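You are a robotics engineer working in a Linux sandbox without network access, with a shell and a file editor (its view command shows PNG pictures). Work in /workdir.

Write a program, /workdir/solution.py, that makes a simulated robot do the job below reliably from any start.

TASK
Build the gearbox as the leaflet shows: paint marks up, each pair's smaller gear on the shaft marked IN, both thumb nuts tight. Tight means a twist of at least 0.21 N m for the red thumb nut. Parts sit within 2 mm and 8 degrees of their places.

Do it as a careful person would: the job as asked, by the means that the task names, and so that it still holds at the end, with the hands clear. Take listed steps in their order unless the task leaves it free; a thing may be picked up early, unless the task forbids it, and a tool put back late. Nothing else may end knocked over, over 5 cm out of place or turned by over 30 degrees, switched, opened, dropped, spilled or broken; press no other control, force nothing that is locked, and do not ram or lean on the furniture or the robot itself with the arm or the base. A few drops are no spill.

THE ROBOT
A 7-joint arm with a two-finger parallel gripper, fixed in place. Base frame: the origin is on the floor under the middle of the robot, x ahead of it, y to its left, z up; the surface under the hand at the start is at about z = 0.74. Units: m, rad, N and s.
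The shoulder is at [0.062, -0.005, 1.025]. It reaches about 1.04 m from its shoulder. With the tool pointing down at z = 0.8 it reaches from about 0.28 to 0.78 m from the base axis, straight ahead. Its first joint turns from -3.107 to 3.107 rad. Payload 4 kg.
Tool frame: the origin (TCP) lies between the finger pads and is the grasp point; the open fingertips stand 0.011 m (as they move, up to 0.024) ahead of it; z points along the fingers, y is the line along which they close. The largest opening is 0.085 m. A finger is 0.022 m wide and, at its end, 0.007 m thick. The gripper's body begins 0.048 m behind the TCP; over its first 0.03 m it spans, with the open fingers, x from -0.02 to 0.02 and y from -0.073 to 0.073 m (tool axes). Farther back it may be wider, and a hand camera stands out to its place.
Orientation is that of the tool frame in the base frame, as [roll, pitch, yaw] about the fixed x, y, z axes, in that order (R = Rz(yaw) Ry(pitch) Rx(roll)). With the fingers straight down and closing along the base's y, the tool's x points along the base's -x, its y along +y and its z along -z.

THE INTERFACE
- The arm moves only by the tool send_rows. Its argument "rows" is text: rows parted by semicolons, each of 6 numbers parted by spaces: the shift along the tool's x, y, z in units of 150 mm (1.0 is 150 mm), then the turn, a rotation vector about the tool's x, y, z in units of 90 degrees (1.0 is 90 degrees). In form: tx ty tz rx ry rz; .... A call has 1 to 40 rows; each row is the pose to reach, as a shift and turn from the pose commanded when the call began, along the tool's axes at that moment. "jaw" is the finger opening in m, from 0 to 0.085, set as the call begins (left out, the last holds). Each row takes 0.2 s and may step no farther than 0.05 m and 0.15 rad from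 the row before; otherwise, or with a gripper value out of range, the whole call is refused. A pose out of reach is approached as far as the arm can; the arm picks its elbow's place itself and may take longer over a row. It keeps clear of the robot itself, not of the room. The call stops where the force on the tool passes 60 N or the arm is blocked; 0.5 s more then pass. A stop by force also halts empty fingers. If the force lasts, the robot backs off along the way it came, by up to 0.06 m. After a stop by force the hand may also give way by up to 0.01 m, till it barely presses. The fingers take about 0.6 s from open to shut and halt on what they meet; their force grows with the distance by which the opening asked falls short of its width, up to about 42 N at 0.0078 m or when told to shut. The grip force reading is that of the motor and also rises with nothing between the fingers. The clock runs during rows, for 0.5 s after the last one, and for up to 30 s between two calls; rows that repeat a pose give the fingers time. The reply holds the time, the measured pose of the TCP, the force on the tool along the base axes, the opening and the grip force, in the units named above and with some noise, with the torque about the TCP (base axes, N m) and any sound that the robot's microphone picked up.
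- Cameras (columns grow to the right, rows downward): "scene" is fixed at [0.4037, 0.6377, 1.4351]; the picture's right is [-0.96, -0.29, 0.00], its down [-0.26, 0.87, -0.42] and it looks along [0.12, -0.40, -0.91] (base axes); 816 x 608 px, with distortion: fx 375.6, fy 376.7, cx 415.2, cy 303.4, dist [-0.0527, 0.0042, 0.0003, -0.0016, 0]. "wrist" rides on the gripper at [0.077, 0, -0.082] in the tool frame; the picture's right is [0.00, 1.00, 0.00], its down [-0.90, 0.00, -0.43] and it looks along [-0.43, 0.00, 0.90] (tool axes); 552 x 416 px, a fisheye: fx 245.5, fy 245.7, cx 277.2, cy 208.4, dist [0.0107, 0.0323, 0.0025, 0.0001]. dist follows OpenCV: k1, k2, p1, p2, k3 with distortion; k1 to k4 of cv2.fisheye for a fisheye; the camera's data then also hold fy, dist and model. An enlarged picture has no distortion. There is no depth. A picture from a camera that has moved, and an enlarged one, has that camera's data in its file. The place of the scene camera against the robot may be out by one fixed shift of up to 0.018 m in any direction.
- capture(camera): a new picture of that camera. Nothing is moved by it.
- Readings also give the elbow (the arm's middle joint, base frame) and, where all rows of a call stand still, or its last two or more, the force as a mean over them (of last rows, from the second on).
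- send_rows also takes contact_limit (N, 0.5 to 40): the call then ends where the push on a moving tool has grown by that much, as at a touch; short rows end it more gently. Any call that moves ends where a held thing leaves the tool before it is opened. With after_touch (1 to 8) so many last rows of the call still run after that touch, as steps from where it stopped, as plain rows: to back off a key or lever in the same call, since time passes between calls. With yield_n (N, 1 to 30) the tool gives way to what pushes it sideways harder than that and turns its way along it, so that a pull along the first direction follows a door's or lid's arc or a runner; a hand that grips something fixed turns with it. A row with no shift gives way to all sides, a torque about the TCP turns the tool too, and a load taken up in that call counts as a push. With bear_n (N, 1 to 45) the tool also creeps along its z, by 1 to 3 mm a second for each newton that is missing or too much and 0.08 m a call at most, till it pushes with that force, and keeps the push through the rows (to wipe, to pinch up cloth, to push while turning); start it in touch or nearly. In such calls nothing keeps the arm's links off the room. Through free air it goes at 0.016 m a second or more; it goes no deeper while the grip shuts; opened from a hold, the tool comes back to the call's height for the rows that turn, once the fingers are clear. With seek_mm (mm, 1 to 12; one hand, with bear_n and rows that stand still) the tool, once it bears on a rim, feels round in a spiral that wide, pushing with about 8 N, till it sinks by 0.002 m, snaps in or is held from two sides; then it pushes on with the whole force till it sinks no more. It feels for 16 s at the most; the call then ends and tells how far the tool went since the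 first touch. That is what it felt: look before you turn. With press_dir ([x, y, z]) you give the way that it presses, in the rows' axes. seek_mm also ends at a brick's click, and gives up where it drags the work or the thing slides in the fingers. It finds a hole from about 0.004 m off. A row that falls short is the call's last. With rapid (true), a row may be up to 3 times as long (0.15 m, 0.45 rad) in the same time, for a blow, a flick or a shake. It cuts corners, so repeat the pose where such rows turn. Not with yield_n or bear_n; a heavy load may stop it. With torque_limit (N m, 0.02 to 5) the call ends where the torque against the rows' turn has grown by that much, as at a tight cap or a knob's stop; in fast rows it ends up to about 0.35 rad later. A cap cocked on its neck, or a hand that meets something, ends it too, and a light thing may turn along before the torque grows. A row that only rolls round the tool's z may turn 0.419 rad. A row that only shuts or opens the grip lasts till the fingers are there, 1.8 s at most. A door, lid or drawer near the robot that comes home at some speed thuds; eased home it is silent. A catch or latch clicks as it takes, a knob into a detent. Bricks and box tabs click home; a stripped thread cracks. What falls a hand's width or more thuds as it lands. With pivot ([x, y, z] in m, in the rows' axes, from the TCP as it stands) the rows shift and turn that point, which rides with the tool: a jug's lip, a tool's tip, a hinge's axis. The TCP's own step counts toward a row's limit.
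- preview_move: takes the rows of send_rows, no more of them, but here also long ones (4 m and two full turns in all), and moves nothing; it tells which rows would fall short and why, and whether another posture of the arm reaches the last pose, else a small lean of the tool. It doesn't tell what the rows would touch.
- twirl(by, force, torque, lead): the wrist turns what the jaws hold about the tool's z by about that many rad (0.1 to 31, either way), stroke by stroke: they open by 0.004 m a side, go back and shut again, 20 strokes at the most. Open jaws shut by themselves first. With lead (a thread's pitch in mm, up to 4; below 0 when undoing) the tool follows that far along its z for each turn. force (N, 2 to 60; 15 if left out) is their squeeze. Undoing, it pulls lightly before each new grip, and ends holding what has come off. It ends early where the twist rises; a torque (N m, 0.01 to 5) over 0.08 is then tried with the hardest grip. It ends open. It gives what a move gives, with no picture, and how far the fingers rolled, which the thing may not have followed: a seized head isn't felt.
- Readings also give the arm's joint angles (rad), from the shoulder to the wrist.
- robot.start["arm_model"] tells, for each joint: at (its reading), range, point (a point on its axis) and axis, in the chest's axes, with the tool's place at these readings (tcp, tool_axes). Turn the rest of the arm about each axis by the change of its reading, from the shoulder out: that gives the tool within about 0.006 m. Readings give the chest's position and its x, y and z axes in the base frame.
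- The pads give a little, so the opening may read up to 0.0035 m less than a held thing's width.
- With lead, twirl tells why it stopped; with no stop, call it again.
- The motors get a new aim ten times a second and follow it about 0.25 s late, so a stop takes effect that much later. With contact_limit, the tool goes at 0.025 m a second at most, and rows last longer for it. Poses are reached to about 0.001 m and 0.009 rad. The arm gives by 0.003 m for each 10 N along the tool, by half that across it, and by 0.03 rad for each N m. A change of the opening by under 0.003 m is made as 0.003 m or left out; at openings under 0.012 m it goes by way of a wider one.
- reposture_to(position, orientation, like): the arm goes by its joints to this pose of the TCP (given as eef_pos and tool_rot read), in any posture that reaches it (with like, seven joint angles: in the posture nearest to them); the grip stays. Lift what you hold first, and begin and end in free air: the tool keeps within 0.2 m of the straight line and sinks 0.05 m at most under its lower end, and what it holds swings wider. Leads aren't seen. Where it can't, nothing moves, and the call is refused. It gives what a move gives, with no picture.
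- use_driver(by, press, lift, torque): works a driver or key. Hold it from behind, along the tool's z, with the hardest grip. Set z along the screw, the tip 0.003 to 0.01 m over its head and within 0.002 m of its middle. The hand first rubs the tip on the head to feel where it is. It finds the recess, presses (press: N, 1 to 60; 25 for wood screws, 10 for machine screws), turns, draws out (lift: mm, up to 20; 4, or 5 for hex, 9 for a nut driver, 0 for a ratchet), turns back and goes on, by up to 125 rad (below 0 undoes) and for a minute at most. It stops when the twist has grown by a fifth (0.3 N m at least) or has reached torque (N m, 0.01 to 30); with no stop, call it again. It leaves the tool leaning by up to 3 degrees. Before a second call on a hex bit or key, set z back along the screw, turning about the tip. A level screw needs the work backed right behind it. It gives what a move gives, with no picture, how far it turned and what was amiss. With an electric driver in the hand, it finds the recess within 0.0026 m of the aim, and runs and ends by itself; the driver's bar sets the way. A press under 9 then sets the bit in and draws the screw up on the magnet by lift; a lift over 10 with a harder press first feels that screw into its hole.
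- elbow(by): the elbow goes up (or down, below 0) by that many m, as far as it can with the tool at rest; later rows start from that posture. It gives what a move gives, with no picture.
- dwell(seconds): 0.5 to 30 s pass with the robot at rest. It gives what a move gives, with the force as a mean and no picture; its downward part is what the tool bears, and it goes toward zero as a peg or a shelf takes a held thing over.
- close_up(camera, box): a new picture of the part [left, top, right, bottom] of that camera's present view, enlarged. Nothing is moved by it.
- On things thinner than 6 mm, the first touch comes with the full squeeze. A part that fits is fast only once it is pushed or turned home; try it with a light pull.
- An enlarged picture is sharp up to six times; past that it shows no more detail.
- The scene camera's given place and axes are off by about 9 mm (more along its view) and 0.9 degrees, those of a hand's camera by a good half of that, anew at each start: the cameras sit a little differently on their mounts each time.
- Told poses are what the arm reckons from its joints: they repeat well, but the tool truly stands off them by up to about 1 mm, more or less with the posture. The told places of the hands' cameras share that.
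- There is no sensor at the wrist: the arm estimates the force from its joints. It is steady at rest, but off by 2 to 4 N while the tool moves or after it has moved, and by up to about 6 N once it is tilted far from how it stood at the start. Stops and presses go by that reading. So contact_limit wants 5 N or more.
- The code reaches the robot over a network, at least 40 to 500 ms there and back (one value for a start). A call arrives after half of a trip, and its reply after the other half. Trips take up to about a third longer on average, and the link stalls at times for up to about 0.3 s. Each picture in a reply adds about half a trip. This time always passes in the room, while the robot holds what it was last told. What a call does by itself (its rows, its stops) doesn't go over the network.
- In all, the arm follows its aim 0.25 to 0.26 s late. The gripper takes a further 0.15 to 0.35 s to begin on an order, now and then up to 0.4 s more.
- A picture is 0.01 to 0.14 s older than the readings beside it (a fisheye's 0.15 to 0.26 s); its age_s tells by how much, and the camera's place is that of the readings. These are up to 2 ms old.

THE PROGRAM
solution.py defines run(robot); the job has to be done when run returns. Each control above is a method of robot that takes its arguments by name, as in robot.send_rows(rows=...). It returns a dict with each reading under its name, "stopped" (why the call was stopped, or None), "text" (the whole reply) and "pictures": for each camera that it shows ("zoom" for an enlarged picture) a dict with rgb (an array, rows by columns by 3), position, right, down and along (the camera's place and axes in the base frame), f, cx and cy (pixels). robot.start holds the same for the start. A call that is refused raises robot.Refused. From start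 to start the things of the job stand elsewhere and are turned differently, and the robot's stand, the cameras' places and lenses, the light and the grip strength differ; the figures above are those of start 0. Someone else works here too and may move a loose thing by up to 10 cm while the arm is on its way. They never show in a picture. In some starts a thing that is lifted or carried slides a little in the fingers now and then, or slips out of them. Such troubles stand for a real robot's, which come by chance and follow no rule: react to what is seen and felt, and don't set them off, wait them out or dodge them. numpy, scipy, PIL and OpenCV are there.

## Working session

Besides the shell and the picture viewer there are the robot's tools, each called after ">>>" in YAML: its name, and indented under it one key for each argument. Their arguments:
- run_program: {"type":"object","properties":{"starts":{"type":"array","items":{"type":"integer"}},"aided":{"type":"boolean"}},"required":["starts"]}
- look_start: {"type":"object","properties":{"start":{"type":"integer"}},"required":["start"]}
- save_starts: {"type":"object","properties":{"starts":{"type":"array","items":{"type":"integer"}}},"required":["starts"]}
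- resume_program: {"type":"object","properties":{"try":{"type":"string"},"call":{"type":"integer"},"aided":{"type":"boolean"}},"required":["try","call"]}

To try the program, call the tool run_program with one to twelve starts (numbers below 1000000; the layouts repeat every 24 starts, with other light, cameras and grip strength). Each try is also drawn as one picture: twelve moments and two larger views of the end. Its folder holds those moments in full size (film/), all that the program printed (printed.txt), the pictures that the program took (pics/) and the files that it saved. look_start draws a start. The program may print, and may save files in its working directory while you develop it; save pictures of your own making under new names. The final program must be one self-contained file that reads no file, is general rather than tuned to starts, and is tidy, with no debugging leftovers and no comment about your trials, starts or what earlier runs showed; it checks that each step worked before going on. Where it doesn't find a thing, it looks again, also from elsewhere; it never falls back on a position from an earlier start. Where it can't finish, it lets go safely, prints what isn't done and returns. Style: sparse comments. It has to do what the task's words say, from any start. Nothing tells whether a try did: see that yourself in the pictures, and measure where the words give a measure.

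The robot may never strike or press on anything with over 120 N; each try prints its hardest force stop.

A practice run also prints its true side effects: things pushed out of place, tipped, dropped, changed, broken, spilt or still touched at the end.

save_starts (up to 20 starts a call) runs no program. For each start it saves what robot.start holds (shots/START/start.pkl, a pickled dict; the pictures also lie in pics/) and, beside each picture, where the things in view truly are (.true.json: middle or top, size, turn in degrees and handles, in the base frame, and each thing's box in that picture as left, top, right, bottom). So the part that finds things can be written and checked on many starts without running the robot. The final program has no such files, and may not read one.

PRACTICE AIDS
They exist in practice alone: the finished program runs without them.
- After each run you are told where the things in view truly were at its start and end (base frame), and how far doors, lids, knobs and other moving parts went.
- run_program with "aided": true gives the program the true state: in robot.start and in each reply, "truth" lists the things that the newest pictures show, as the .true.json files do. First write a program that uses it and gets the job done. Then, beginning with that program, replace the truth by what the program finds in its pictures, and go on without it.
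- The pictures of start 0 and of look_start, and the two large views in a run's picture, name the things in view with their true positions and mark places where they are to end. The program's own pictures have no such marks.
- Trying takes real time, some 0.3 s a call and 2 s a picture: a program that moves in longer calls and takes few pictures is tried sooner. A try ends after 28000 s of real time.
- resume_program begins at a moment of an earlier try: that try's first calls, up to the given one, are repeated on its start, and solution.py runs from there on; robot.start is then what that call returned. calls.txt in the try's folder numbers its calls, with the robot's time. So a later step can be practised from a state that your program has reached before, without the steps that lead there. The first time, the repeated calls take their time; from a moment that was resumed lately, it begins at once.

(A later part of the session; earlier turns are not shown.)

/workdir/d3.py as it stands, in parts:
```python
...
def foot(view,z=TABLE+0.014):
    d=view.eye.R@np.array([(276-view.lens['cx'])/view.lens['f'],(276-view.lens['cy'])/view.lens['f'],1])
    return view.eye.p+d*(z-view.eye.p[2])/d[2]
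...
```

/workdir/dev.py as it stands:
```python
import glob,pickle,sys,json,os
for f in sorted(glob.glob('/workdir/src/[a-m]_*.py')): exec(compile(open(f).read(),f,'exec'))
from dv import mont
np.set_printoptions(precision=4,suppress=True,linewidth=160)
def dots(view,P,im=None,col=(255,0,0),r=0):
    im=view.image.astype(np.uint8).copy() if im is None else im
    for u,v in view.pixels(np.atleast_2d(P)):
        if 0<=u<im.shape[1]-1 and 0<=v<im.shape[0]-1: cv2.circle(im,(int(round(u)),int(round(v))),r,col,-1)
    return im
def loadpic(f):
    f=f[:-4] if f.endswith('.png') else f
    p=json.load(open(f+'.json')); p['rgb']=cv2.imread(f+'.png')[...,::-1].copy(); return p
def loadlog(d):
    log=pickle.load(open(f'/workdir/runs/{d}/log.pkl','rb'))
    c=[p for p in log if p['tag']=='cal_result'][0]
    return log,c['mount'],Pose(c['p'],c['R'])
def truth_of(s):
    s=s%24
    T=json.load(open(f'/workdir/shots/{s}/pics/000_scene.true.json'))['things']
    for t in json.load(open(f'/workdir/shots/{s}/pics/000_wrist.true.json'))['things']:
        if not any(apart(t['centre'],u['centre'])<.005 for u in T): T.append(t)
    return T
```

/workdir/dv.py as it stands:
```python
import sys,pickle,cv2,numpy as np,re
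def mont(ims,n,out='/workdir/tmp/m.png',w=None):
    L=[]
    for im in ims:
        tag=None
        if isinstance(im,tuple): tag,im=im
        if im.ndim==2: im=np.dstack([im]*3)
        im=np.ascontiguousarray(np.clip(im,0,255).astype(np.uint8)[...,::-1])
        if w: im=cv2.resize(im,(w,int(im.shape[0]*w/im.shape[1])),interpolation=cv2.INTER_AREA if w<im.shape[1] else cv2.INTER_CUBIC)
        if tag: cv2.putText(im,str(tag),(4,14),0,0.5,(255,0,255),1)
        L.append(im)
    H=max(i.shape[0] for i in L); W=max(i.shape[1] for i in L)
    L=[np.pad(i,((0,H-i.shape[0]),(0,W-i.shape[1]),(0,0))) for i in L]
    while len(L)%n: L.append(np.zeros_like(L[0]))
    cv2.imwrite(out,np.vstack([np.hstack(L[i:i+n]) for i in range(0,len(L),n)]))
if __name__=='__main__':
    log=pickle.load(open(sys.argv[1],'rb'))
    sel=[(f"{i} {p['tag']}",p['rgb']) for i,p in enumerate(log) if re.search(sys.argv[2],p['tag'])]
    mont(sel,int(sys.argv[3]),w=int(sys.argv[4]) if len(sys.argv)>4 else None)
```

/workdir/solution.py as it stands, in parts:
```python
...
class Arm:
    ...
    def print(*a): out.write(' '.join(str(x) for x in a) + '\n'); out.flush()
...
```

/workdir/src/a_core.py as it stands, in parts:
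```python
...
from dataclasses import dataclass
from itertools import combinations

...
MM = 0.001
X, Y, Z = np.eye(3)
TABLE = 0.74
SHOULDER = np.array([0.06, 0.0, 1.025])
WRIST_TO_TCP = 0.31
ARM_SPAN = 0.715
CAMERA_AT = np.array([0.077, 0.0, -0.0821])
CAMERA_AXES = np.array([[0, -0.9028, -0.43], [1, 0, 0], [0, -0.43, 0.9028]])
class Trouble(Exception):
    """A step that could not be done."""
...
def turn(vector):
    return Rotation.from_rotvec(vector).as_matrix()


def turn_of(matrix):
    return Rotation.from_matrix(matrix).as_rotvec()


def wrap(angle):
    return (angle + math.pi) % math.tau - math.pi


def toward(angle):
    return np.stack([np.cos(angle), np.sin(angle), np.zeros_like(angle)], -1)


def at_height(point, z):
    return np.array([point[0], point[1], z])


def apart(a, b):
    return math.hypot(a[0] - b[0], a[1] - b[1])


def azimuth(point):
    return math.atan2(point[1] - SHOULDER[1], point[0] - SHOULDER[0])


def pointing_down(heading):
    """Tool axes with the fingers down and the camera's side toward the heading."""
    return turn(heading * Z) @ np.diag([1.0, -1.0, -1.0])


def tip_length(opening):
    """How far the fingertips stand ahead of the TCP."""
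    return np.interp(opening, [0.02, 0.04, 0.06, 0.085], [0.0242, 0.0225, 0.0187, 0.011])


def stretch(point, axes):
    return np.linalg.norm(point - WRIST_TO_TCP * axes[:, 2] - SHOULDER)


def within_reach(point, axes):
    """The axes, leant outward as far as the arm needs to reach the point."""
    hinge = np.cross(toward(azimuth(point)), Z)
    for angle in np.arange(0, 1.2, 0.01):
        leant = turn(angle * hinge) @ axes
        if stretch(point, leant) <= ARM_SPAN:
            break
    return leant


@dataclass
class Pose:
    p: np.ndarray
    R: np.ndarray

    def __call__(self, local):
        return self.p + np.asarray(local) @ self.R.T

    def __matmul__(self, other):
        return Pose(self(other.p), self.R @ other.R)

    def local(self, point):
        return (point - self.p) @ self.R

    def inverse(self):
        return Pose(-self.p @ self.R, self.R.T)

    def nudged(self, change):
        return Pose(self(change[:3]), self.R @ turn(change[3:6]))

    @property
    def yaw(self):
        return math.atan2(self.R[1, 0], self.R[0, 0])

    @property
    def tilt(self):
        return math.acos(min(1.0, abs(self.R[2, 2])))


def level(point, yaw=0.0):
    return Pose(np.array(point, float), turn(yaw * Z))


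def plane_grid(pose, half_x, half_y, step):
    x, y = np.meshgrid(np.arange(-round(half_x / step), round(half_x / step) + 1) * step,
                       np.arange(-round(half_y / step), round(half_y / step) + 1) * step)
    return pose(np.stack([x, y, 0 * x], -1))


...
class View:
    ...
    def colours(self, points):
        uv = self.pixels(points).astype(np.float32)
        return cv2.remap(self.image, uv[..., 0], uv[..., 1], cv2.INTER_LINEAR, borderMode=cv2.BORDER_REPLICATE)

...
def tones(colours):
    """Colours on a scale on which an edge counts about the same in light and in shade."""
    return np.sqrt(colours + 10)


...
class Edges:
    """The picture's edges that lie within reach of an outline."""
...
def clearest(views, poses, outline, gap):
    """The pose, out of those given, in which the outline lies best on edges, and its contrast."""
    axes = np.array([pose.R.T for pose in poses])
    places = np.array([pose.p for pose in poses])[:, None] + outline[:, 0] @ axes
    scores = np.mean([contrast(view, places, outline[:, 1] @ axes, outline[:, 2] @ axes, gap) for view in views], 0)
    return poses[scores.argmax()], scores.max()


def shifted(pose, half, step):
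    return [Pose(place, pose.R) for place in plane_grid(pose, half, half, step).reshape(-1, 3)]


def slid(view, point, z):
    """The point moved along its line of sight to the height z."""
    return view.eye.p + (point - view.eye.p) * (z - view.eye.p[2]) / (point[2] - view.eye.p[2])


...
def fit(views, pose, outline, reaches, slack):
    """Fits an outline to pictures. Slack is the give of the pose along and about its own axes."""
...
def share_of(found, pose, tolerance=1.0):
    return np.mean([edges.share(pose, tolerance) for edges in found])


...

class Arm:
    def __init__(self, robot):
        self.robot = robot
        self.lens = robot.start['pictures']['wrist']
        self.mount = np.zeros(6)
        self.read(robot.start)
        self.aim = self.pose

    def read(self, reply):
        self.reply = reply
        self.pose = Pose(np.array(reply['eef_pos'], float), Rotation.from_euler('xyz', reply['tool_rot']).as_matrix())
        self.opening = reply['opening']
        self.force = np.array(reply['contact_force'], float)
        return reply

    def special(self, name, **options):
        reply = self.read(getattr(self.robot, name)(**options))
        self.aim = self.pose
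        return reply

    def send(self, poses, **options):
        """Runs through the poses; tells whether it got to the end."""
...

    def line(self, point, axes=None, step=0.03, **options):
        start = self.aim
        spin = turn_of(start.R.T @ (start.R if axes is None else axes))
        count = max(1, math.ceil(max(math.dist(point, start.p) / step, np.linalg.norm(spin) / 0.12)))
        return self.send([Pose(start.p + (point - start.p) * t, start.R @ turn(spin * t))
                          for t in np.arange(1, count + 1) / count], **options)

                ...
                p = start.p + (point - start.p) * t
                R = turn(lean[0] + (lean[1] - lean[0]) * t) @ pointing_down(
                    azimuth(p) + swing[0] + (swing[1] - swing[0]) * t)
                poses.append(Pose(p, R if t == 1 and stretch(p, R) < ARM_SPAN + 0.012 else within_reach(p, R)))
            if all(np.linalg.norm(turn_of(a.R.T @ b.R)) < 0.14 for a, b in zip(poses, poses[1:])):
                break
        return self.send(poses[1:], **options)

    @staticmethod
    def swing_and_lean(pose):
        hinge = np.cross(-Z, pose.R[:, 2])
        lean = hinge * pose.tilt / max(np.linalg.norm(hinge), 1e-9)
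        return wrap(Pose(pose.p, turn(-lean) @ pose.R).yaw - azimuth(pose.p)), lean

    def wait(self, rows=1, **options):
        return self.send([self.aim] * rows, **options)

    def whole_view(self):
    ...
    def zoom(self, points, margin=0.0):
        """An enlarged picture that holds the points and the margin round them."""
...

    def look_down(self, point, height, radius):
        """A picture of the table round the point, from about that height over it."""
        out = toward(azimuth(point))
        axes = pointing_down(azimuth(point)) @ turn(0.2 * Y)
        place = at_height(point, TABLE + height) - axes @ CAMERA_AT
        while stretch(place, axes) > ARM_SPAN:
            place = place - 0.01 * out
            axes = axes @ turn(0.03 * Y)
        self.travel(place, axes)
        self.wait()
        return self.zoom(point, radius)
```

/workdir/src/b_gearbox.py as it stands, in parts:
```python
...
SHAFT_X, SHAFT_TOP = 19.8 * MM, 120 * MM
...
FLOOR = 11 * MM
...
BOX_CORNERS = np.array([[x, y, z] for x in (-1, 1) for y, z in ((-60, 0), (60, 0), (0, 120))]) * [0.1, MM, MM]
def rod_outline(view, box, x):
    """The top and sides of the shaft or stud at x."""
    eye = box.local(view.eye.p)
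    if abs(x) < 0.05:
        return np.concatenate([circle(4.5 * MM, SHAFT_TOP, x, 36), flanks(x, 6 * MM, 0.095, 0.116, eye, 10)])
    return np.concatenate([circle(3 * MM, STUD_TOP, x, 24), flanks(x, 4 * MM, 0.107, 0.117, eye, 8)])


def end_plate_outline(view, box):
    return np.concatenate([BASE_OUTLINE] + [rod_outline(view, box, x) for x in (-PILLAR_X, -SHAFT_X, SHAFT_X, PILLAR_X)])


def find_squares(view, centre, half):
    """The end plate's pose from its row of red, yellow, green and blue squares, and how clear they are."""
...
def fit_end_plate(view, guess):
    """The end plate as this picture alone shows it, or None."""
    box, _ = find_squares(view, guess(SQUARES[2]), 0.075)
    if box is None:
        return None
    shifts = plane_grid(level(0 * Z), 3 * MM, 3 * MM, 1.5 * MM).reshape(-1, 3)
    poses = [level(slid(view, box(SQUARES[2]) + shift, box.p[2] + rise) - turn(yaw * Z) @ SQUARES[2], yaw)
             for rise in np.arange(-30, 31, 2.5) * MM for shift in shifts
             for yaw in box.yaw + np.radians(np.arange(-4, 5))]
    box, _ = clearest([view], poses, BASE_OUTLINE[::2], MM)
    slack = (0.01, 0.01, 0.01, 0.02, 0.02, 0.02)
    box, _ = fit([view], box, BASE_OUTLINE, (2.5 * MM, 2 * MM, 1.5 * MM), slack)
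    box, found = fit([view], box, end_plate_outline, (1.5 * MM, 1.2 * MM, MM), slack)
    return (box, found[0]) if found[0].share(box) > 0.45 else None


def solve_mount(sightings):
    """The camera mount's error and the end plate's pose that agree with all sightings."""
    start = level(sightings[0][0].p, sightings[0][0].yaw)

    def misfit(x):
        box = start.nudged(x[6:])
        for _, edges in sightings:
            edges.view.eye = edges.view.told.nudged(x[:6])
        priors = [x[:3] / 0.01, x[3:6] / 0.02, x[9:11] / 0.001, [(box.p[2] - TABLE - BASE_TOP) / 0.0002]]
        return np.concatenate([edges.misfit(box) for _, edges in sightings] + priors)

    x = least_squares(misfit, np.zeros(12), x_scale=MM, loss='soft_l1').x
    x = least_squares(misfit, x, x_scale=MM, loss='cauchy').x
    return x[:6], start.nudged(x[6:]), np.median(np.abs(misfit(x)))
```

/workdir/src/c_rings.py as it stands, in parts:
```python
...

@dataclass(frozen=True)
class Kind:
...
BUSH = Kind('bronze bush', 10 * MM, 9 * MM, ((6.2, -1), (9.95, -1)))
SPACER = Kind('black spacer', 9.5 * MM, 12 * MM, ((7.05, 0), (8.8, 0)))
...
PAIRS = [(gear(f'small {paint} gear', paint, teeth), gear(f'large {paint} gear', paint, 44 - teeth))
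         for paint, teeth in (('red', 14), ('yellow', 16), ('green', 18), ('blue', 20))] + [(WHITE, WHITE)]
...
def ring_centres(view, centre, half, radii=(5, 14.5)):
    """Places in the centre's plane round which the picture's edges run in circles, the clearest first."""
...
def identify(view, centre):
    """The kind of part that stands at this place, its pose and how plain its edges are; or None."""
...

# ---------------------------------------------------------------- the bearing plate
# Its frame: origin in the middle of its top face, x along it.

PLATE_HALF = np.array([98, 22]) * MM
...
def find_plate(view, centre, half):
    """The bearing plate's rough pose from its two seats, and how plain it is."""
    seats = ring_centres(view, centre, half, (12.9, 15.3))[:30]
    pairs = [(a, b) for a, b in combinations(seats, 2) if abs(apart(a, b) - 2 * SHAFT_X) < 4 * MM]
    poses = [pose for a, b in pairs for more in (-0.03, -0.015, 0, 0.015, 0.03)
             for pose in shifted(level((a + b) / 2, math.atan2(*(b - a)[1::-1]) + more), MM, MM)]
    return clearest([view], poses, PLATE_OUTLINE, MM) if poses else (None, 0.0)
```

View /workdir/tmp/m.png

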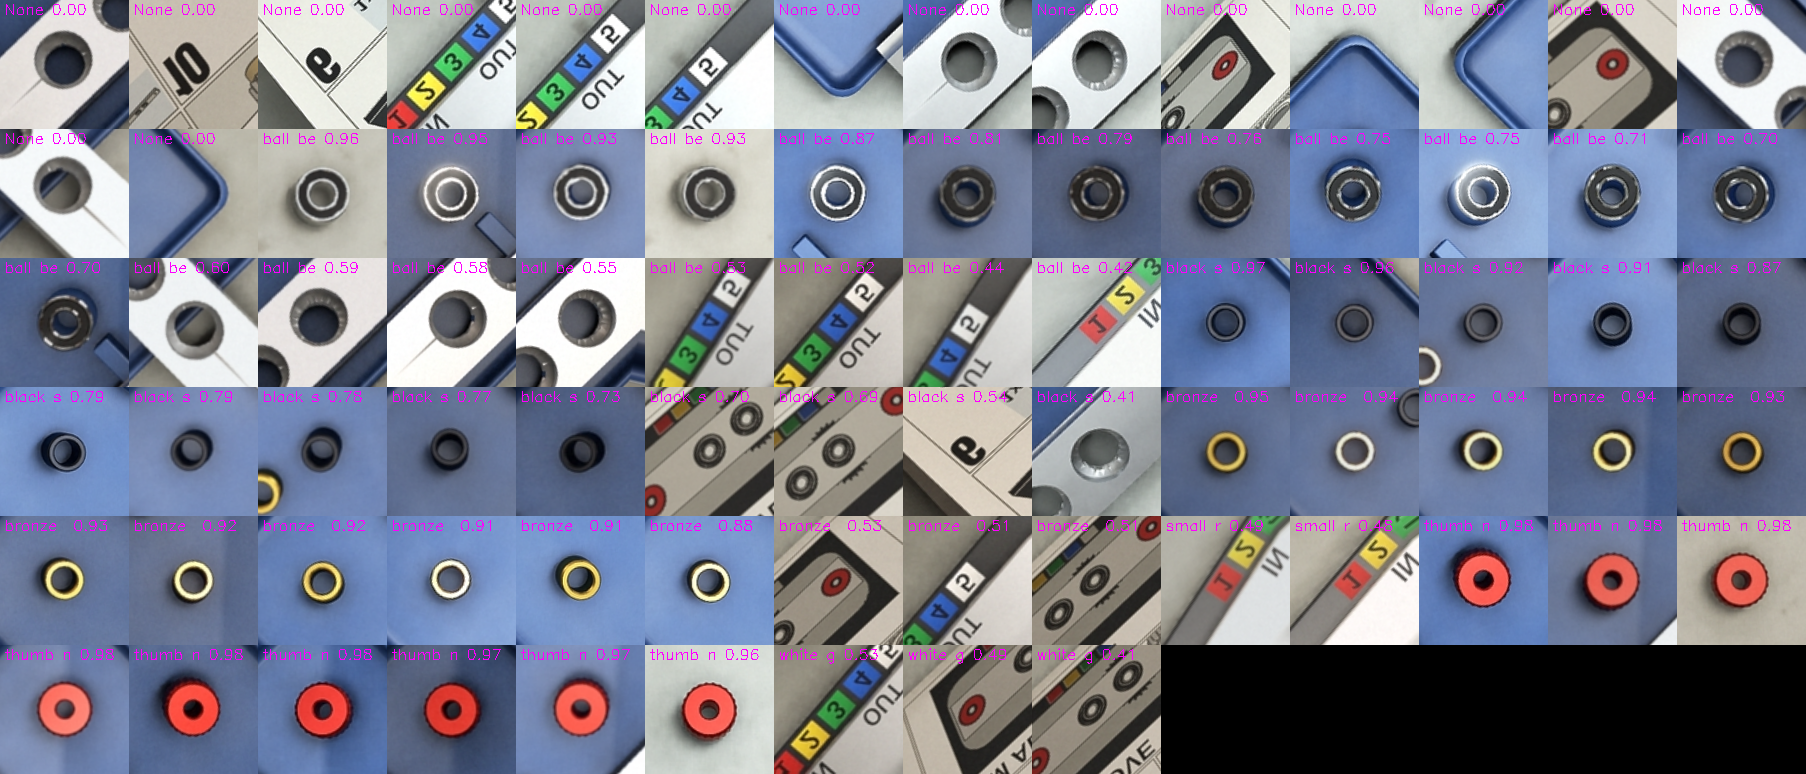

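View /workdir/tmp/m2.png

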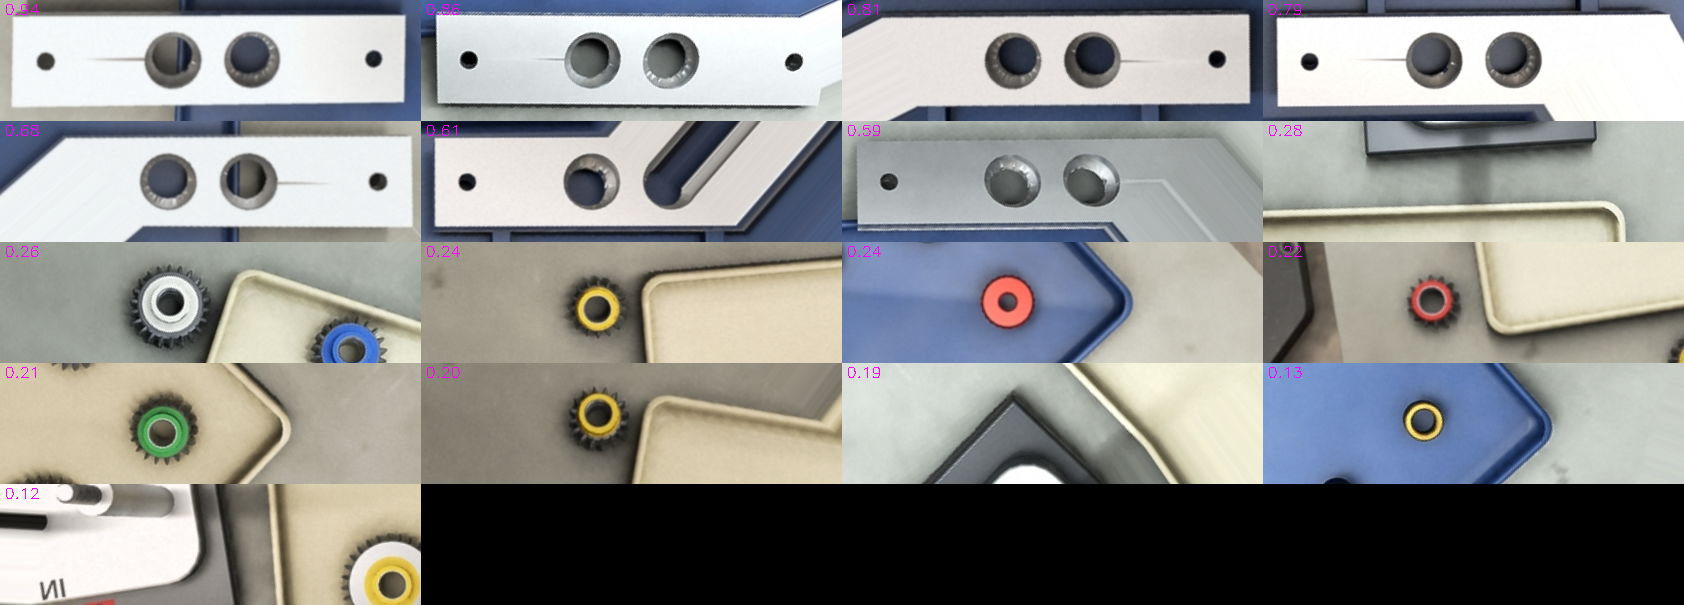

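```bash
cd /workdir && python3 - <<'E'
s=open('src/a_core.py').read()
a=s.index('    def line(self'); b=s.index('    @staticmethod\n    def swing_and_lean')
s=s[:a]+'''    def line(self, goal, step=0.03, **options):
        return self.send(straight(self.aim, goal, step), **options)

    def rise(self, height, **options):
        """Goes straight up to that height, leaning as far as reach needs it."""
        return self.aim.p[2] > height - MM or self.send(sweep(self.aim, reachable(self.aim.at(height))), **options)

    def travel(self, goal, **options):
        return self.send(sweep(self.aim, goal) + [goal], **options)

    def over(self, goal, height=SAFE, **options):
        """Goes to the goal by way of a height at which the hand is clear of everything."""
        corners = [self.aim] + [reachable(pose.at(max(height, pose.p[2]))) for pose in (self.aim, goal)] + [goal]
        return self.send([pose for a, b in zip(corners, corners[1:]) for pose in sweep(a, b)] + [goal], **options)

'''+s[s.index('    def wait(self'):]
a=s.index('    def look_down(')
s=s[:a]+'''    def look_down(self, point, height, radius, aside=0.0):
        """A picture of the table round the point, from about that height over it."""
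        out = toward(azimuth(point))
        axes = pointing_down(azimuth(point)) @ turn(0.2 * Y)
        place = at_height(point, TABLE + height) - axes @ CAMERA_AT + aside * np.cross(Z, out)
        while stretch(place, axes) > ARM_SPAN:
            place = place - 0.01 * out
            axes = axes @ turn(0.03 * Y)
        self.over(Pose(place, axes), max(SAFE, place[2]))
        return self.zoom(point, radius)
'''
s=s.replace('''class Arm:
''','''def reachable(pose):
    """The pose, leant outward as far as the arm needs to reach it."""
    hinge = np.cross(toward(azimuth(pose.p)), Z)
    for angle in np.arange(0, 1.2, 0.01):
        axes = turn(angle * hinge) @ pose.R
        if stretch(pose.p, axes) <= ARM_SPAN:
            break
    return Pose(pose.p, axes)


def swing_and_lean(pose):
    """How far the hand is turned from facing outward, and the turn that leans it."""
    hinge = np.cross(-Z, pose.R[:, 2])
    lean = hinge * pose.tilt / max(np.linalg.norm(hinge), 1e-9)
    return wrap(Pose(pose.p, turn(-lean) @ pose.R).yaw - azimuth(pose.p)), lean


def straight(start, goal, step):
    spin = turn_of(start.R.T @ goal.R)
    count = max(1, math.ceil(max(math.dist(goal.p, start.p) / step, np.linalg.norm(spin) / 0.12)))
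    return [Pose(start.p + (goal.p - start.p) * t, start.R @ turn(spin * t)) for t in np.arange(1, count + 1) / count]


def sweep(start, goal):
    """Poses on a straight line; the hand turns the way its last joint allows and leans where reach needs it."""
    swing, lean = zip(swing_and_lean(start), swing_and_lean(goal))
    rough = max(math.dist(goal.p, start.p) / 0.035, abs(swing[1] - swing[0]) / 0.13, 1)
    for count in range(math.ceil(rough), 400):
        poses = [start]
        for t in np.arange(1, count) / count:
            p = start.p + (goal.p - start.p) * t
            heading = azimuth(p) + swing[0] + (swing[1] - swing[0]) * t
            poses.append(reachable(Pose(p, turn(lean[0] + (lean[1] - lean[0]) * t) @ pointing_down(heading))))
        poses.append(goal)
        if all(np.linalg.norm(turn_of(a.R.T @ b.R)) < 0.14 for a, b in zip(poses, poses[1:])):
            break
    return poses[1:]


class Arm:
''')
a=s.index('def within_reach'); b=s.index('@dataclass\nclass Pose')
s=s[:a]+s[b:]
s=s.replace('''    @property
    def yaw(self):''','''    def moved(self, shift):
        return Pose(self.p + shift, self.R)

    def at(self, z):
        return Pose(at_height(self.p, z), self.R)

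    @property
    def yaw(self):''')
s=s.replace('TABLE = 0.74\n','TABLE = 0.74\nSAFE = 0.925\n')
open('src/a_core.py','w').write(s)
E
cat > src/d_job.py <<'E'


# ---------------------------------------------------------------- the job

CALIBRATION_VIEWS = [(-0.03, -0.06, 0.20, 150, 0), (0, -0.11, 0.18, 90, 0), (0.03, -0.06, 0.20, 20, 0),
                     (-0.03, -0.05, 0.22, 0, -0.15), (0.04, -0.07, 0.20, -20, 0.3), (0, -0.08, 0.26, 70, 0.2)]
NEAR_CELLS = [(-0.2, -0.24), (-0.42, -0.24), (-0.42, -0.03), (-0.38, 0.18), (-0.2, 0.1), (-0.2, -0.06),
              (0.2, -0.06), (0.24, 0.12), (0.42, 0.12), (0.42, -0.08), (0.28, -0.2)]
FAR_CELLS = [(0, -0.2), (0, 0.05), (-0.62, -0.24), (-0.62, 0), (-0.56, 0.22), (-0.3, 0.36), (0.3, 0.34),
             (0.6, 0.15), (0.6, -0.08), (0.46, -0.28), (-0.3, -0.38)]
HAND = np.array([[x, y, -0.04] for x in (-0.02, 0.02) for y in (-0.065, 0, 0.065)]
                + [[0.1, y, -0.07] for y in (-0.025, 0.025)])
MAX_SWING = 2.3


@dataclass
class Sighting:
    kind: Kind
    place: np.ndarray
    score: float
    eye: np.ndarray
    confirmed: bool = False


class Job:
    def __init__(self, robot):
        self.arm = Arm(robot)
        self.box = None
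        self.sightings = []
        self.plate = (None, 0.0)

    # ------------------------------------------------------------ finding things

    def unfold(self):
        """Brings the arm into a posture with the elbow up and the wrist untwisted."""
        arm = self.arm
        arm.line(arm.aim.at(1.06))
        bearing = azimuth(arm.aim.p)
        place = at_height(SHOULDER + 0.47 * toward(bearing), 1.06)
        arm.travel(Pose(place, pointing_down(bearing)))
        arm.special('reposture_to', position=list(place), orientation=[math.pi, 0, bearing],
                    like=[bearing, 0.37, 0, 1.4, 0, 1.35, 0])

    def find_end_plate(self):
        for distance, bearing in product((0.58, 0.4), (0.5, 0, 1, -0.5, -1)):
            centre = at_height(SHOULDER + distance * toward(bearing), TABLE)
            box, score = find_squares(self.arm.look_down(centre, 0.42, 0.27), centre, 0.3)
            trace('squares', score)
            if score > 0.45:
                return box
        raise Trouble('the end plate was not found')

    def calibrate(self):
        """Looks at the end plate from several sides, to learn its place and the error of the camera's mount."""
        arm, guess = self.arm, self.find_end_plate()
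        views, fits = [], []
        for x, y, z, heading, lean in CALIBRATION_VIEWS:
            arm.over(reachable(Pose(guess([x, y, z]), pointing_down(guess.yaw + math.radians(heading)) @ turn(lean * Y))))
            views.append(arm.zoom(guess(BOX_CORNERS), 0.01))
            fits.append(fit_end_plate(views[-1], guess))
        fits = [edges for edges in fits if edges]
        if len(fits) < 3:
            return False
        arm.mount, box, error = solve_mount(fits, guess)
        for reach in (2.5 * MM, MM):
            for view in views:
                view.eye = view.told.nudged(arm.mount)
            arm.mount, box, error = solve_mount([Edges(v, box, end_plate_outline(v, box), reach) for v in views], box)
        self.box = level(box.p, box.yaw)
        trace('mount', arm.mount, box.p, math.degrees(box.yaw), box.tilt, error, len(fits))
        return error < 0.8

    def scan(self, point, aside=0.0):
        """Notes the loose parts round a point."""
        view = self.arm.look_down(point, 0.4, 0.165, aside)
        plate = find_plate(view, at_height(point, TABLE + 0.024), 0.22)
        if plate[1] > max(self.plate[1], 0.45):
            self.plate = plate
        for centre in ring_centres(view, at_height(point, TABLE + 0.014), 0.22)[:25]:
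            if (np.abs(self.box.local(centre)[:2]) < [0.11, 0.06]).all():
                continue
            found = identify(view, centre)
            if not found or found[2] < 0.6:
                continue
            new = Sighting(found[0], found[1].p, found[2], view.eye.p)
            for old in [old for old in self.sightings if apart(old.place, new.place) < 6 * MM]:
                self.sightings.remove(old)
                new.confirmed |= old.kind is new.kind and (old.confirmed or apart(old.eye, new.eye) > 0.05)
            self.sightings.append(new)

    def candidates(self, kind):
        loose = [s for s in self.sightings if s.kind is kind and not self.on_plate(s.place)]
        return sorted(loose, key=lambda s: -s.score - 0.3 * s.confirmed)

    def on_plate(self, place):
        plate = self.plate[0]
        return plate is not None and (np.abs(plate.local(place)[:2]) < PLATE_HALF).all()

    def search(self, found):
        for x, y in NEAR_CELLS + FAR_CELLS:
            if found():
                return
            self.scan(self.box([x, y, 0]))

    def locate(self, kind):
        """A loose part of this kind, with a close picture of it from above."""
        for _ in range(8):
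            self.search(lambda: self.candidates(kind))
            if not self.candidates(kind):
                break
            part = self.candidates(kind)[0]
            if not part.confirmed:
                # A drawing on the leaflet does not keep its place when seen from elsewhere.
                sides = np.cross(Z, toward(azimuth(part.place)))
                self.scan(part.place, -math.copysign(0.06, (part.eye - part.place) @ sides))
                self.sightings = [s for s in self.sightings if s is not part]
                continue
            view = self.arm.look_down(part.place, 0.285, 0.07)
            for centre in ring_centres(view, at_height(part.place, TABLE + 0.014), 0.05)[:4]:
                found = identify(view, centre)
                if found and found[0] is kind and found[2] > 0.5:
                    part.place = found[1].p
                    return part, view
            trace('not there', kind.name, part.place)
            self.sightings.remove(part)
            self.scan(part.place)
        raise Trouble(f'no {kind.name} was found')

    # ------------------------------------------------------------ picking up

    def crowding(self, tool):
        """How near the hand comes to the gearbox and to the leaflet behind it."""
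        x, y, _ = self.box.local(tool(HAND)).T
        to_rods = np.hypot(np.maximum(np.abs(x) - 0.1, 0), y)
        into_leaflet = np.minimum(y - 0.11, 0.26 - np.abs(x))
        return np.maximum(0.04 - to_rods, 0).max() / 0.01 + np.maximum(into_leaflet, 0).max() / 0.03

    def grasps(self, view, kind, top):
        """Tool poses that take the part by its sides, the best first."""
        opening = 2 * kind.radius + 10 * MM
        ground = plane_grid(level(top - 4 * MM * Z), 0.06, 0.06, MM / 2)
        image = cv2.GaussianBlur(tones(view.colours(ground)), (0, 0), 1.2)
        edges = np.tanh(np.hypot(cv2.Sobel(image, -1, 1, 0), cv2.Sobel(image, -1, 0, 1)).max(2) / 4) ** 2
        options = []
        for swing in np.radians(np.arange(-130, 131, 10)):
            heading = azimuth(top) + swing
            for lean in np.arange(0, 0.9, 0.02):
                tool = ring_grasp(kind, top, heading, lean)
                if stretch(tool.p + 0.035 * Z, tool.R) < ARM_SPAN:
                    break
            else:
                continue
            x, y, _ = np.moveaxis(level(top, heading).local(ground), -1, 0)
            fingers = (np.abs(x - 6 * MM * math.sin(lean)) < 0.014) & (np.abs(np.abs(y) - opening / 2 - 4 * MM) < 7 * MM)
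            options.append((8 * edges[fingers].mean() + 2 * lean + 0.1 * abs(swing) + self.crowding(tool), heading, lean))
        return sorted(options)

    def pick(self, kind):
        """Takes up a part; gives its pose in the tool's frame, or None."""
        arm = self.arm
        part, above = self.locate(kind)
        blocked = []
        for cost, heading, lean in self.grasps(above, kind, part.place):
            if any(abs(math.sin(heading - other)) < 0.3 for other in blocked):
                continue
            tool = ring_grasp(kind, part.place, heading, lean)
            trace('grasp', kind.name, part.place, cost, math.degrees(wrap(heading - azimuth(part.place))), lean)
            arm.over(tool.moved(0.035 * Z), jaw=2 * kind.radius + 10 * MM)
            pose, share = fit_loose([above, arm.zoom(part.place, kind.radius + 6 * MM)], kind, part.place)
            trace(' fit', pose.p, turn_of(pose.R), share)
            if share < 0.4:
                return None
            tool = ring_grasp(kind, pose.p, heading, lean)
            arm.line(tool.moved(0.018 * Z))
            down = arm.line(tool, 4 * MM, contact_limit=8) or arm.pose.p[2] < tool.p[2] + 2 * MM
            trace(' down', down, (arm.pose.p - tool.p) / MM, arm.reply['stopped'], arm.force)
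            if down:
                break
            blocked.append(heading)
            arm.rise(tool.p[2] + 0.035)
            if len(blocked) == 3:
                return None
        else:
            return None
        arm.wait(jaw=0.0)
        trace(' shut', arm.opening, arm.reply['finger_force'], arm.force)
        if abs(arm.opening + MM - 2 * kind.radius) > 4 * MM:
            arm.wait(jaw=2 * kind.radius + 10 * MM)
            return None
        self.sightings.remove(part)
        grip = arm.pose.inverse() @ level(pose.p, heading)
        return Pose(grip.p * [1, 0, 1], grip.R)

    # ------------------------------------------------------------ putting on

    def rod(self, x, z):
        return self.box([x, 0, z])

    def facing(self, x):
        """The heading for work at this rod: along the row of rods, the camera toward the OUT end."""
        return self.box.yaw

    def line_up(self, kind, grip, x, top):
        """Brings the held part next to the rod's top and measures both; gives the grip and the rod's top."""
        arm, heading = self.arm, self.facing(x)
        tip = self.rod(x, top)
        wait = level(tip + (kind.height + 0.012) * Z - (kind.radius + 4 * MM) * toward(heading), heading)
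        arm.over(wait @ grip.inverse())
        trace(' carried', arm.opening, arm.reply['stopped'])
        if abs(arm.opening + MM - 2 * kind.radius) > 4 * MM:
            return None, tip
        view = arm.zoom([wait.p, tip], 0.02)
        held, share = fit_held(view, kind, view.tool @ grip)
        box, found = fit([view], self.box, lambda v, b: rod_outline(v, b, x), (2 * MM, 1.2 * MM), (0.01, 0.01, 0, 0, 0, 0))
        new = view.tool.inverse() @ held
        trace(' held', (new.p - grip.p) / MM, turn_of(grip.R.T @ new.R), share, 'rod', self.box.local(box.p) / MM, share_of(found, box))
        return new, box([x, 0, top])

    def thread(self, kind, grip, x, release):
        """Lowers the held part onto the shaft till its top is at the height given or the palm is near the shaft."""
        arm, heading = self.arm, self.facing(x)
        grip, tip = self.line_up(kind, grip, x, SHAFT_TOP)
        if grip is None:
            return False
        palm = -(grip.inverse()(PALM)[:, 2].min() - 0.012)
        poses = [level(at_height(tip, z), heading) @ grip.inverse()
                 for z in (tip[2] + kind.height + 4 * MM, max(release, tip[2] + palm))]
        arm.line(poses[0])
        trace(' above', ((arm.pose @ grip).p - tip) / MM, (arm.pose @ grip).tilt, arm.force)
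        arm.line(poses[1], 4 * MM, contact_limit=14)
        trace(' lowered', ((arm.pose @ grip).p - tip) / MM, (arm.pose.p - poses[1].p) / MM, arm.reply['stopped'], arm.force)
        if (arm.pose @ grip).p[2] > tip[2] + 2 * MM:
            arm.line(poses[0].moved(0.01 * Z))
            return self.thread(kind, grip, x, release)
        arm.wait(3, jaw=2 * kind.radius + 10 * MM)
        trace(' released', arm.reply['text'][-200:])
        arm.rise(self.rod(x, SHAFT_TOP)[2] + 0.03)
        return True

    def height_on(self, kind, x, seat):
        """The height of the top of the part that is on this rod."""
        view = self.arm.zoom(at_height(self.rod(x, 0), seat), kind.radius + 0.012)
        poses = [level(at_height(self.rod(x, 0), seat + rise), self.facing(x)) for rise in np.arange(-4, 16, 0.25) * MM]
        outline = kind.outline()
        pose, score = clearest([view], poses, outline[outline[:, 1, 0] > -0.5], 0.4 * MM)
        trace(' seat', kind.name, (pose.p[2] - seat) / MM, score)
        return pose.p[2]

    def stack(self, kind, x, seat, clearance):
        for _ in range(5):
            grip = self.pick(kind)
            if grip and self.thread(kind, grip, x, seat + clearance):
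                self.height_on(kind, x, seat)
                return
        raise Trouble(f'the {kind.name} is not on its shaft')

    def run(self):
        self.unfold()
        if not (self.calibrate() or self.calibrate()):
            raise Trouble('the end plate could not be measured')
        for x, y in NEAR_CELLS:
            self.scan(self.box([x, y, 0]))
        for s in self.sightings: trace('seen', s.kind.name, s.place, s.score, s.confirmed)
        trace('plate', self.plate[0] and self.plate[0].p, self.plate[1])
        seat = self.box.p[2] + FLOOR
        for first, second in [(BUSH, BUSH)] + PAIRS + [(SPACER, SPACER)]:
            seat += first.height
            self.stack(first, -SHAFT_X, seat, 2 * MM)
            self.stack(second, SHAFT_X, seat, (10 if second.teeth else 2) * MM)


def run(robot):
    job = Job(robot)
    try:
        job.run()
    except Trouble as trouble:
        print('Not done:', trouble)
E
python3 - <<'E'
s=open('/workdir/src/a_core.py').read()
s=s.replace('import combinations','import combinations, product')
s=s.replace("CAMERA_AT = ","PALM = np.array([[x, 0, z] for x, z in ((-20, -48), (20, -48), (-38, -78), (38, -78))]) * MM\nCAMERA_AT = ",1)
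open('/workdir/src/a_core.py','w').write(s)
s=open('/workdir/src/b_gearbox.py').read()
s=s.replace('''    """The end plate as this picture alone shows it, or None."""''','''    """The end plate's edges in this picture, or None."""''')
s=s.replace("return (box, found[0]) if found[0].share(box) > 0.45 else None","return found[0] if found[0].share(box) > 0.55 else None")
s=s.replace('''def solve_mount(sightings):
    """The camera mount's error and the end plate's pose that agree with all sightings."""
    start = level(sightings[0][0].p, sightings[0][0].yaw)
''','''def solve_mount(fits, guess):
    """The camera mount's error and the end plate's pose that agree with the edges of all pictures."""
    start = level(guess.p, guess.yaw)
''').replace('for _, edges in sightings','for edges in fits')
open('/workdir/src/b_gearbox.py','w').write(s)
s=open('/workdir/src/c_rings.py').read()
a=s.index('\n\n# ---------------------------------------------------------------- the bearing plate')
s=s[:a]+'''

def fit_loose(views, kind, top):
    """The pose of a loose part from pictures of which the first showed its top at that place."""
    poses = [pose for rise in np.arange(-6, 12, 0.5) * MM
             for pose in shifted(level(slid(views[0], top, TABLE + kind.height + rise)), MM / 2, MM / 2)]
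    pose, _ = clearest(views, poses, kind.outline(32), 0.5 * MM)
    pose, found = fit(views, pose, kind.outline(), (0.7 * MM, 0.5 * MM), (0.01, 0.01, 0.01, 0.01, 0.01, 0))
    return pose, min(edges.share(pose, 2.0) for edges in found)


def fit_held(view, kind, guess):
    """The pose of a part between the fingers, where it may have slid or tipped."""
    poses = [guess.nudged([x, 0, z, 0, 0, 0]) for x in np.arange(-5, 5.1, 0.4) * MM for z in (-2 * MM, 0, 2 * MM)]
    pose, _ = clearest([view], poses, kind.outline(32), 0.5 * MM)
    pose, found = fit([view], pose, kind.outline(), (0.8 * MM, 0.5 * MM), (0.01, 0.01, 0.0005, 0.002, 0.004, 0))
    return pose, share_of(found, pose, 2.0)


def ring_grasp(kind, top, heading, lean):
    """The tool's pose with the fingers beside the part and their lowest corner just over its foot."""
    axes = pointing_down(heading) @ turn(lean * Y)
    corner = top + (1.8 * MM - kind.height) * Z - np.interp(lean, [0, 0.5], [0.011, 0.004]) * toward(heading)
    return Pose(corner - axes @ [-0.011, 0, tip_length(2 * kind.radius)], axes)
'''+s[a:]
open('/workdir/src/c_rings.py','w').write(s)
E
cat > src/z_debug.py <<'E'


_out = open('out.txt', 'w')
_count = [0]
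def trace(*a):
    def f(x):
        if isinstance(x, np.ndarray): return np.array2string(x, precision=4 if np.abs(x).max() < 1.5 else 1, suppress_small=True)
        if isinstance(x, (float, np.floating)): return f'{x:.4g}'
        return str(x)
    _out.write(f'[{_count[0]}] ' + ' '.join(f(x) for x in a) + '\n'); _out.flush()
class _Proxy:
    def __init__(self, robot): self._r = robot
    def __getattr__(self, n):
        v = getattr(self._r, n)
        if n in ('start', 'Refused'): return v
        def call(**k):
            r = v(**k); _count[0] += 1
            if r.get('stopped') and not k.get('contact_limit'): trace('STOP', n, r['stopped'])
            t = r.get('text', '')
            for line in t.split('\n'):
                if 'sound' in line.lower() or 'heard' in line.lower(): trace('SOUND', line)
            return r
        return call
_run = run
def run(robot):
    _run(_Proxy(robot))
E
cat > mk.sh <<'E'
#!/bin/bash
cd /workdir
if [ "$1" = final ]; then cat src/[a-m]_*.py | grep -v 'trace(' > solution.py; else cat src/[a-m]_*.py src/z_debug.py $1 > solution.py; fi
python3 -m py_compile solution.py
E
echo 'def trace(*a): print(*a)' >> dev.py; ./mk.sh; python3 -c "import pyflakes" 
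```

```text
Traceback (most recent call last):
  File "<string>", line 1, in <module>
    import pyflakes
ModuleNotFoundError: No module named 'pyflakes'
```

>>> run_program:
  starts: [0,3]

```text
start 0: the program crashed; ended at 57 s after 33 calls; force stops 0; side effects: none; picture: runs/010_start0/film.png
truly, at the start (base frame, m): gearbox end plate middle [0.544, 0.297, 0.806], turned -50.0 degrees; bronze bush middle [0.597, 0.067, 0.748], turned -45.0 degrees; bronze bush middle [0.706, 0.032, 0.748], turned -135.0 degrees; small red marked gear middle [0.239, 0.319, 0.746], turned 107.0 degrees; large red marked gear middle [0.317, 0.598, 0.75], turned -127.0 degrees; small yellow marked gear middle [0.107, 0.508, 0.746], turned 72.0 degrees; large yellow marked gear middle [0.375, 0.403, 0.75], turned -45.0 degrees; small green marked gear middle [0.325, 0.34, 0.75], turned -45.0 degrees; large green marked gear middle [0.249, 0.522, 0.75], turned 8.0 degrees; small blue marked gear middle [0.273, 0.385, 0.75], turned 123.0 degrees; large blue marked gear middle [0.384, 0.634, 0.746], turned -139.0 degrees; white marked gear middle [0.311, 0.467, 0.75], turned -45.0 degrees; white marked gear middle [0.502, 0.506, 0.746], turned -30.0 degrees; black spacer middle [0.64, 0.025, 0.75], turned -45.0 degrees; black spacer middle [0.782, -0.028, 0.75], turned 149.0 degrees; bearing plate middle [0.776, 0.13, 0.758], turned -44.0 degrees
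truly, at the end (base frame, m): gearbox end plate middle [0.544, 0.297, 0.806], turned -50.0 degrees; bronze bush middle [0.597, 0.067, 0.748], turned -45.0 degrees; bronze bush middle [0.706, 0.032, 0.748], turned -135.0 degrees; small red marked gear middle [0.239, 0.319, 0.746], turned 107.0 degrees; large red marked gear middle [0.317, 0.598, 0.75], turned -127.0 degrees; small yellow marked gear middle [0.107, 0.508, 0.746], turned 72.0 degrees; large yellow marked gear middle [0.375, 0.403, 0.75], turned -45.0 degrees; small green marked gear middle [0.325, 0.34, 0.75], turned -45.0 degrees; large green marked gear middle [0.249, 0.522, 0.75], turned 8.0 degrees; small blue marked gear middle [0.273, 0.385, 0.75], turned 123.0 degrees; large blue marked gear middle [0.384, 0.634, 0.746], turned -139.0 degrees; white marked gear middle [0.311, 0.467, 0.75], turned -45.0 degrees; white marked gear middle [0.502, 0.506, 0.746], turned -30.0 degrees; black spacer middle [0.64, 0.025, 0.75], turned -45.0 degrees; black spacer middle [0.782, -0.028, 0.75], turned 149.0 degrees; bearing plate middle [0.776, 0.13, 0.758], turned -44.0 degrees
Traceback (most recent call last):
  File "solution.py", line 915, in run
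    _run(_Proxy(robot))
    ~~~~^^^^^^^^^^^^^^^
  File "solution.py", line 887, in run
    job.run()
    ~~~~~~~^^
  File "solution.py", line 874, in run
    self.scan(self.box([x, y, 0]))
    ~~~~~~~~~^^^^^^^^^^^^^^^^^^^^^
  File "solution.py", line 699, in scan
    self.sightings.remove(old)
    ~~~~~~~~~~~~~~~~~~~~~^^^^^
  File "<string>", line 15, in __eq__
ValueError: The truth value of an array with more than one element is ambiguous. Use a.any() or a.all()

start 3: the program crashed; ended at 62 s after 29 calls; force stops 0; side effects: none; picture: runs/010_start3/film.png
truly, at the start (base frame, m): gearbox end plate middle [0.555, 0.369, 0.806], turned -50.0 degrees; bronze bush middle [0.597, 0.138, 0.748], turned -45.0 degrees; bronze bush middle [0.762, 0.083, 0.748], turned 161.0 degrees; small red marked gear middle [0.262, 0.475, 0.75], turned -141.0 degrees; large red marked gear middle [0.417, 0.66, 0.746], turned 130.0 degrees; small yellow marked gear middle [0.103, 0.538, 0.746], turned -87.0 degrees; large yellow marked gear middle [0.375, 0.474, 0.75], turned -45.0 degrees; small green marked gear middle [0.325, 0.41, 0.75], turned -45.0 degrees; large green marked gear middle [0.176, 0.452, 0.746], turned 173.0 degrees; small blue marked gear middle [0.305, 0.543, 0.75], turned -36.0 degrees; large blue marked gear middle [0.369, 0.596, 0.75], turned -45.0 degrees; white marked gear middle [0.239, 0.599, 0.75], turned -77.0 degrees; white marked gear middle [0.46, 0.52, 0.75], turned 73.0 degrees; black spacer middle [0.64, 0.096, 0.75], turned -45.0 degrees; black spacer middle [0.844, 0.084, 0.75], turned 49.0 degrees; bearing plate middle [0.771, 0.184, 0.758], turned -45.0 degrees
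truly, at the end (base frame, m): gearbox end plate middle [0.555, 0.369, 0.806], turned -50.0 degrees; bronze bush middle [0.597, 0.138, 0.748], turned -45.0 degrees; bronze bush middle [0.762, 0.083, 0.748], turned 161.0 degrees; small red marked gear middle [0.262, 0.475, 0.75], turned -141.0 degrees; large red marked gear middle [0.417, 0.66, 0.746], turned 130.0 degrees; small yellow marked gear middle [0.103, 0.538, 0.746], turned -87.0 degrees; large yellow marked gear middle [0.375, 0.474, 0.75], turned -45.0 degrees; small green marked gear middle [0.325, 0.41, 0.75], turned -45.0 degrees; large green marked gear middle [0.176, 0.452, 0.746], turned 173.0 degrees; small blue marked gear middle [0.305, 0.543, 0.75], turned -36.0 degrees; large blue marked gear middle [0.369, 0.596, 0.75], turned -45.0 degrees; white marked gear middle [0.239, 0.599, 0.75], turned -77.0 degrees; white marked gear middle [0.46, 0.52, 0.75], turned 73.0 degrees; black spacer middle [0.64, 0.096, 0.75], turned -45.0 degrees; black spacer middle [0.844, 0.084, 0.75], turned 49.0 degrees; bearing plate middle [0.771, 0.184, 0.758], turned -45.0 degrees
Traceback (most recent call last):
  File "solution.py", line 915, in run
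    _run(_Proxy(robot))
    ~~~~^^^^^^^^^^^^^^^
  File "solution.py", line 887, in run
    job.run()
    ~~~~~~~^^
  File "solution.py", line 874, in run
    self.scan(self.box([x, y, 0]))
    ~~~~~~~~~^^^^^^^^^^^^^^^^^^^^^
  File "solution.py", line 699, in scan
    self.sightings.remove(old)
    ~~~~~~~~~~~~~~~~~~~~~^^^^^
  File "<string>", line 15, in __eq__
ValueError: The truth value of an array with more than one element is ambiguous. Use a.any() or a.all()
```

```bash
cd /workdir && sed -i 's/^@dataclass$/@dataclass(eq=False)/' src/*.py && sed -i 's/@dataclass(frozen=True)/@dataclass(eq=False)/' src/c_rings.py && ./mk.sh && cat runs/010_start*/out.txt
```

```text
[5] squares 0.6884
[17] mount [ 0.0016  0.0008 -0.0049  0.0056 -0.0009 -0.0065] [0.543  0.2963 0.7525] -49.53 0.003317 0.3588 6
[5] squares 0.7135
[17] mount [ 0.0022 -0.0006 -0.0021 -0.002   0.0012 -0.003 ] [0.5542 0.3694 0.7526] -50.51 0.001094 0.3288 6
```

>>> run_program:
  starts: [0]

```text
start 0: the program ran to its end; ended at 385 s after 237 calls; force stops 0; side effects: none; picture: runs/011_start0/film.png
truly, at the start (base frame, m): gearbox end plate middle [0.544, 0.297, 0.806], turned -50.0 degrees; bronze bush middle [0.597, 0.067, 0.748], turned -45.0 degrees; bronze bush middle [0.706, 0.032, 0.748], turned -135.0 degrees; small red marked gear middle [0.239, 0.319, 0.746], turned 107.0 degrees; large red marked gear middle [0.317, 0.598, 0.75], turned -127.0 degrees; small yellow marked gear middle [0.107, 0.508, 0.746], turned 72.0 degrees; large yellow marked gear middle [0.375, 0.403, 0.75], turned -45.0 degrees; small green marked gear middle [0.325, 0.34, 0.75], turned -45.0 degrees; large green marked gear middle [0.249, 0.522, 0.75], turned 8.0 degrees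; small blue marked gear middle [0.273, 0.385, 0.75], turned 123.0 degrees; large blue marked gear middle [0.384, 0.634, 0.746], turned -139.0 degrees; white marked gear middle [0.311, 0.467, 0.75], turned -45.0 degrees; white marked gear middle [0.502, 0.506, 0.746], turned -30.0 degrees; black spacer middle [0.64, 0.025, 0.75], turned -45.0 degrees; black spacer middle [0.782, -0.028, 0.75], turned 149.0 degrees; bearing plate middle [0.776, 0.13, 0.758], turned -44.0 degrees
truly, at the end (base frame, m): gearbox end plate middle [0.544, 0.297, 0.806], turned -50.0 degrees; small red marked gear middle [0.531, 0.312, 0.779], turned 3.0 degrees; large red marked gear middle [0.557, 0.282, 0.779], turned 126.0 degrees; small yellow marked gear middle [0.531, 0.312, 0.791], turned -138.0 degrees; large yellow marked gear middle [0.556, 0.282, 0.791], turned -149.0 degrees; small green marked gear middle [0.531, 0.312, 0.803], turned -150.0 degrees; large green marked gear middle [0.557, 0.282, 0.803], turned -108.0 degrees; small blue marked gear middle [0.531, 0.312, 0.815], turned 13.0 degrees; large blue marked gear middle [0.557, 0.282, 0.815], turned 118.0 degrees; white marked gear middle [0.531, 0.312, 0.827], turned -156.0 degrees; white marked gear middle [0.557, 0.282, 0.827], turned -148.0 degrees; black spacer middle [0.557, 0.282, 0.839], turned -91.0 degrees; black spacer middle [0.531, 0.312, 0.839], turned 115.0 degrees; bearing plate middle [0.776, 0.13, 0.758], turned -44.0 degrees; small ball bearing middle [0.694, 0.119, 0.75], turned 141.0 degrees; red thumb nut middle [0.871, -0.076, 0.747], turned 4.0 degrees
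```

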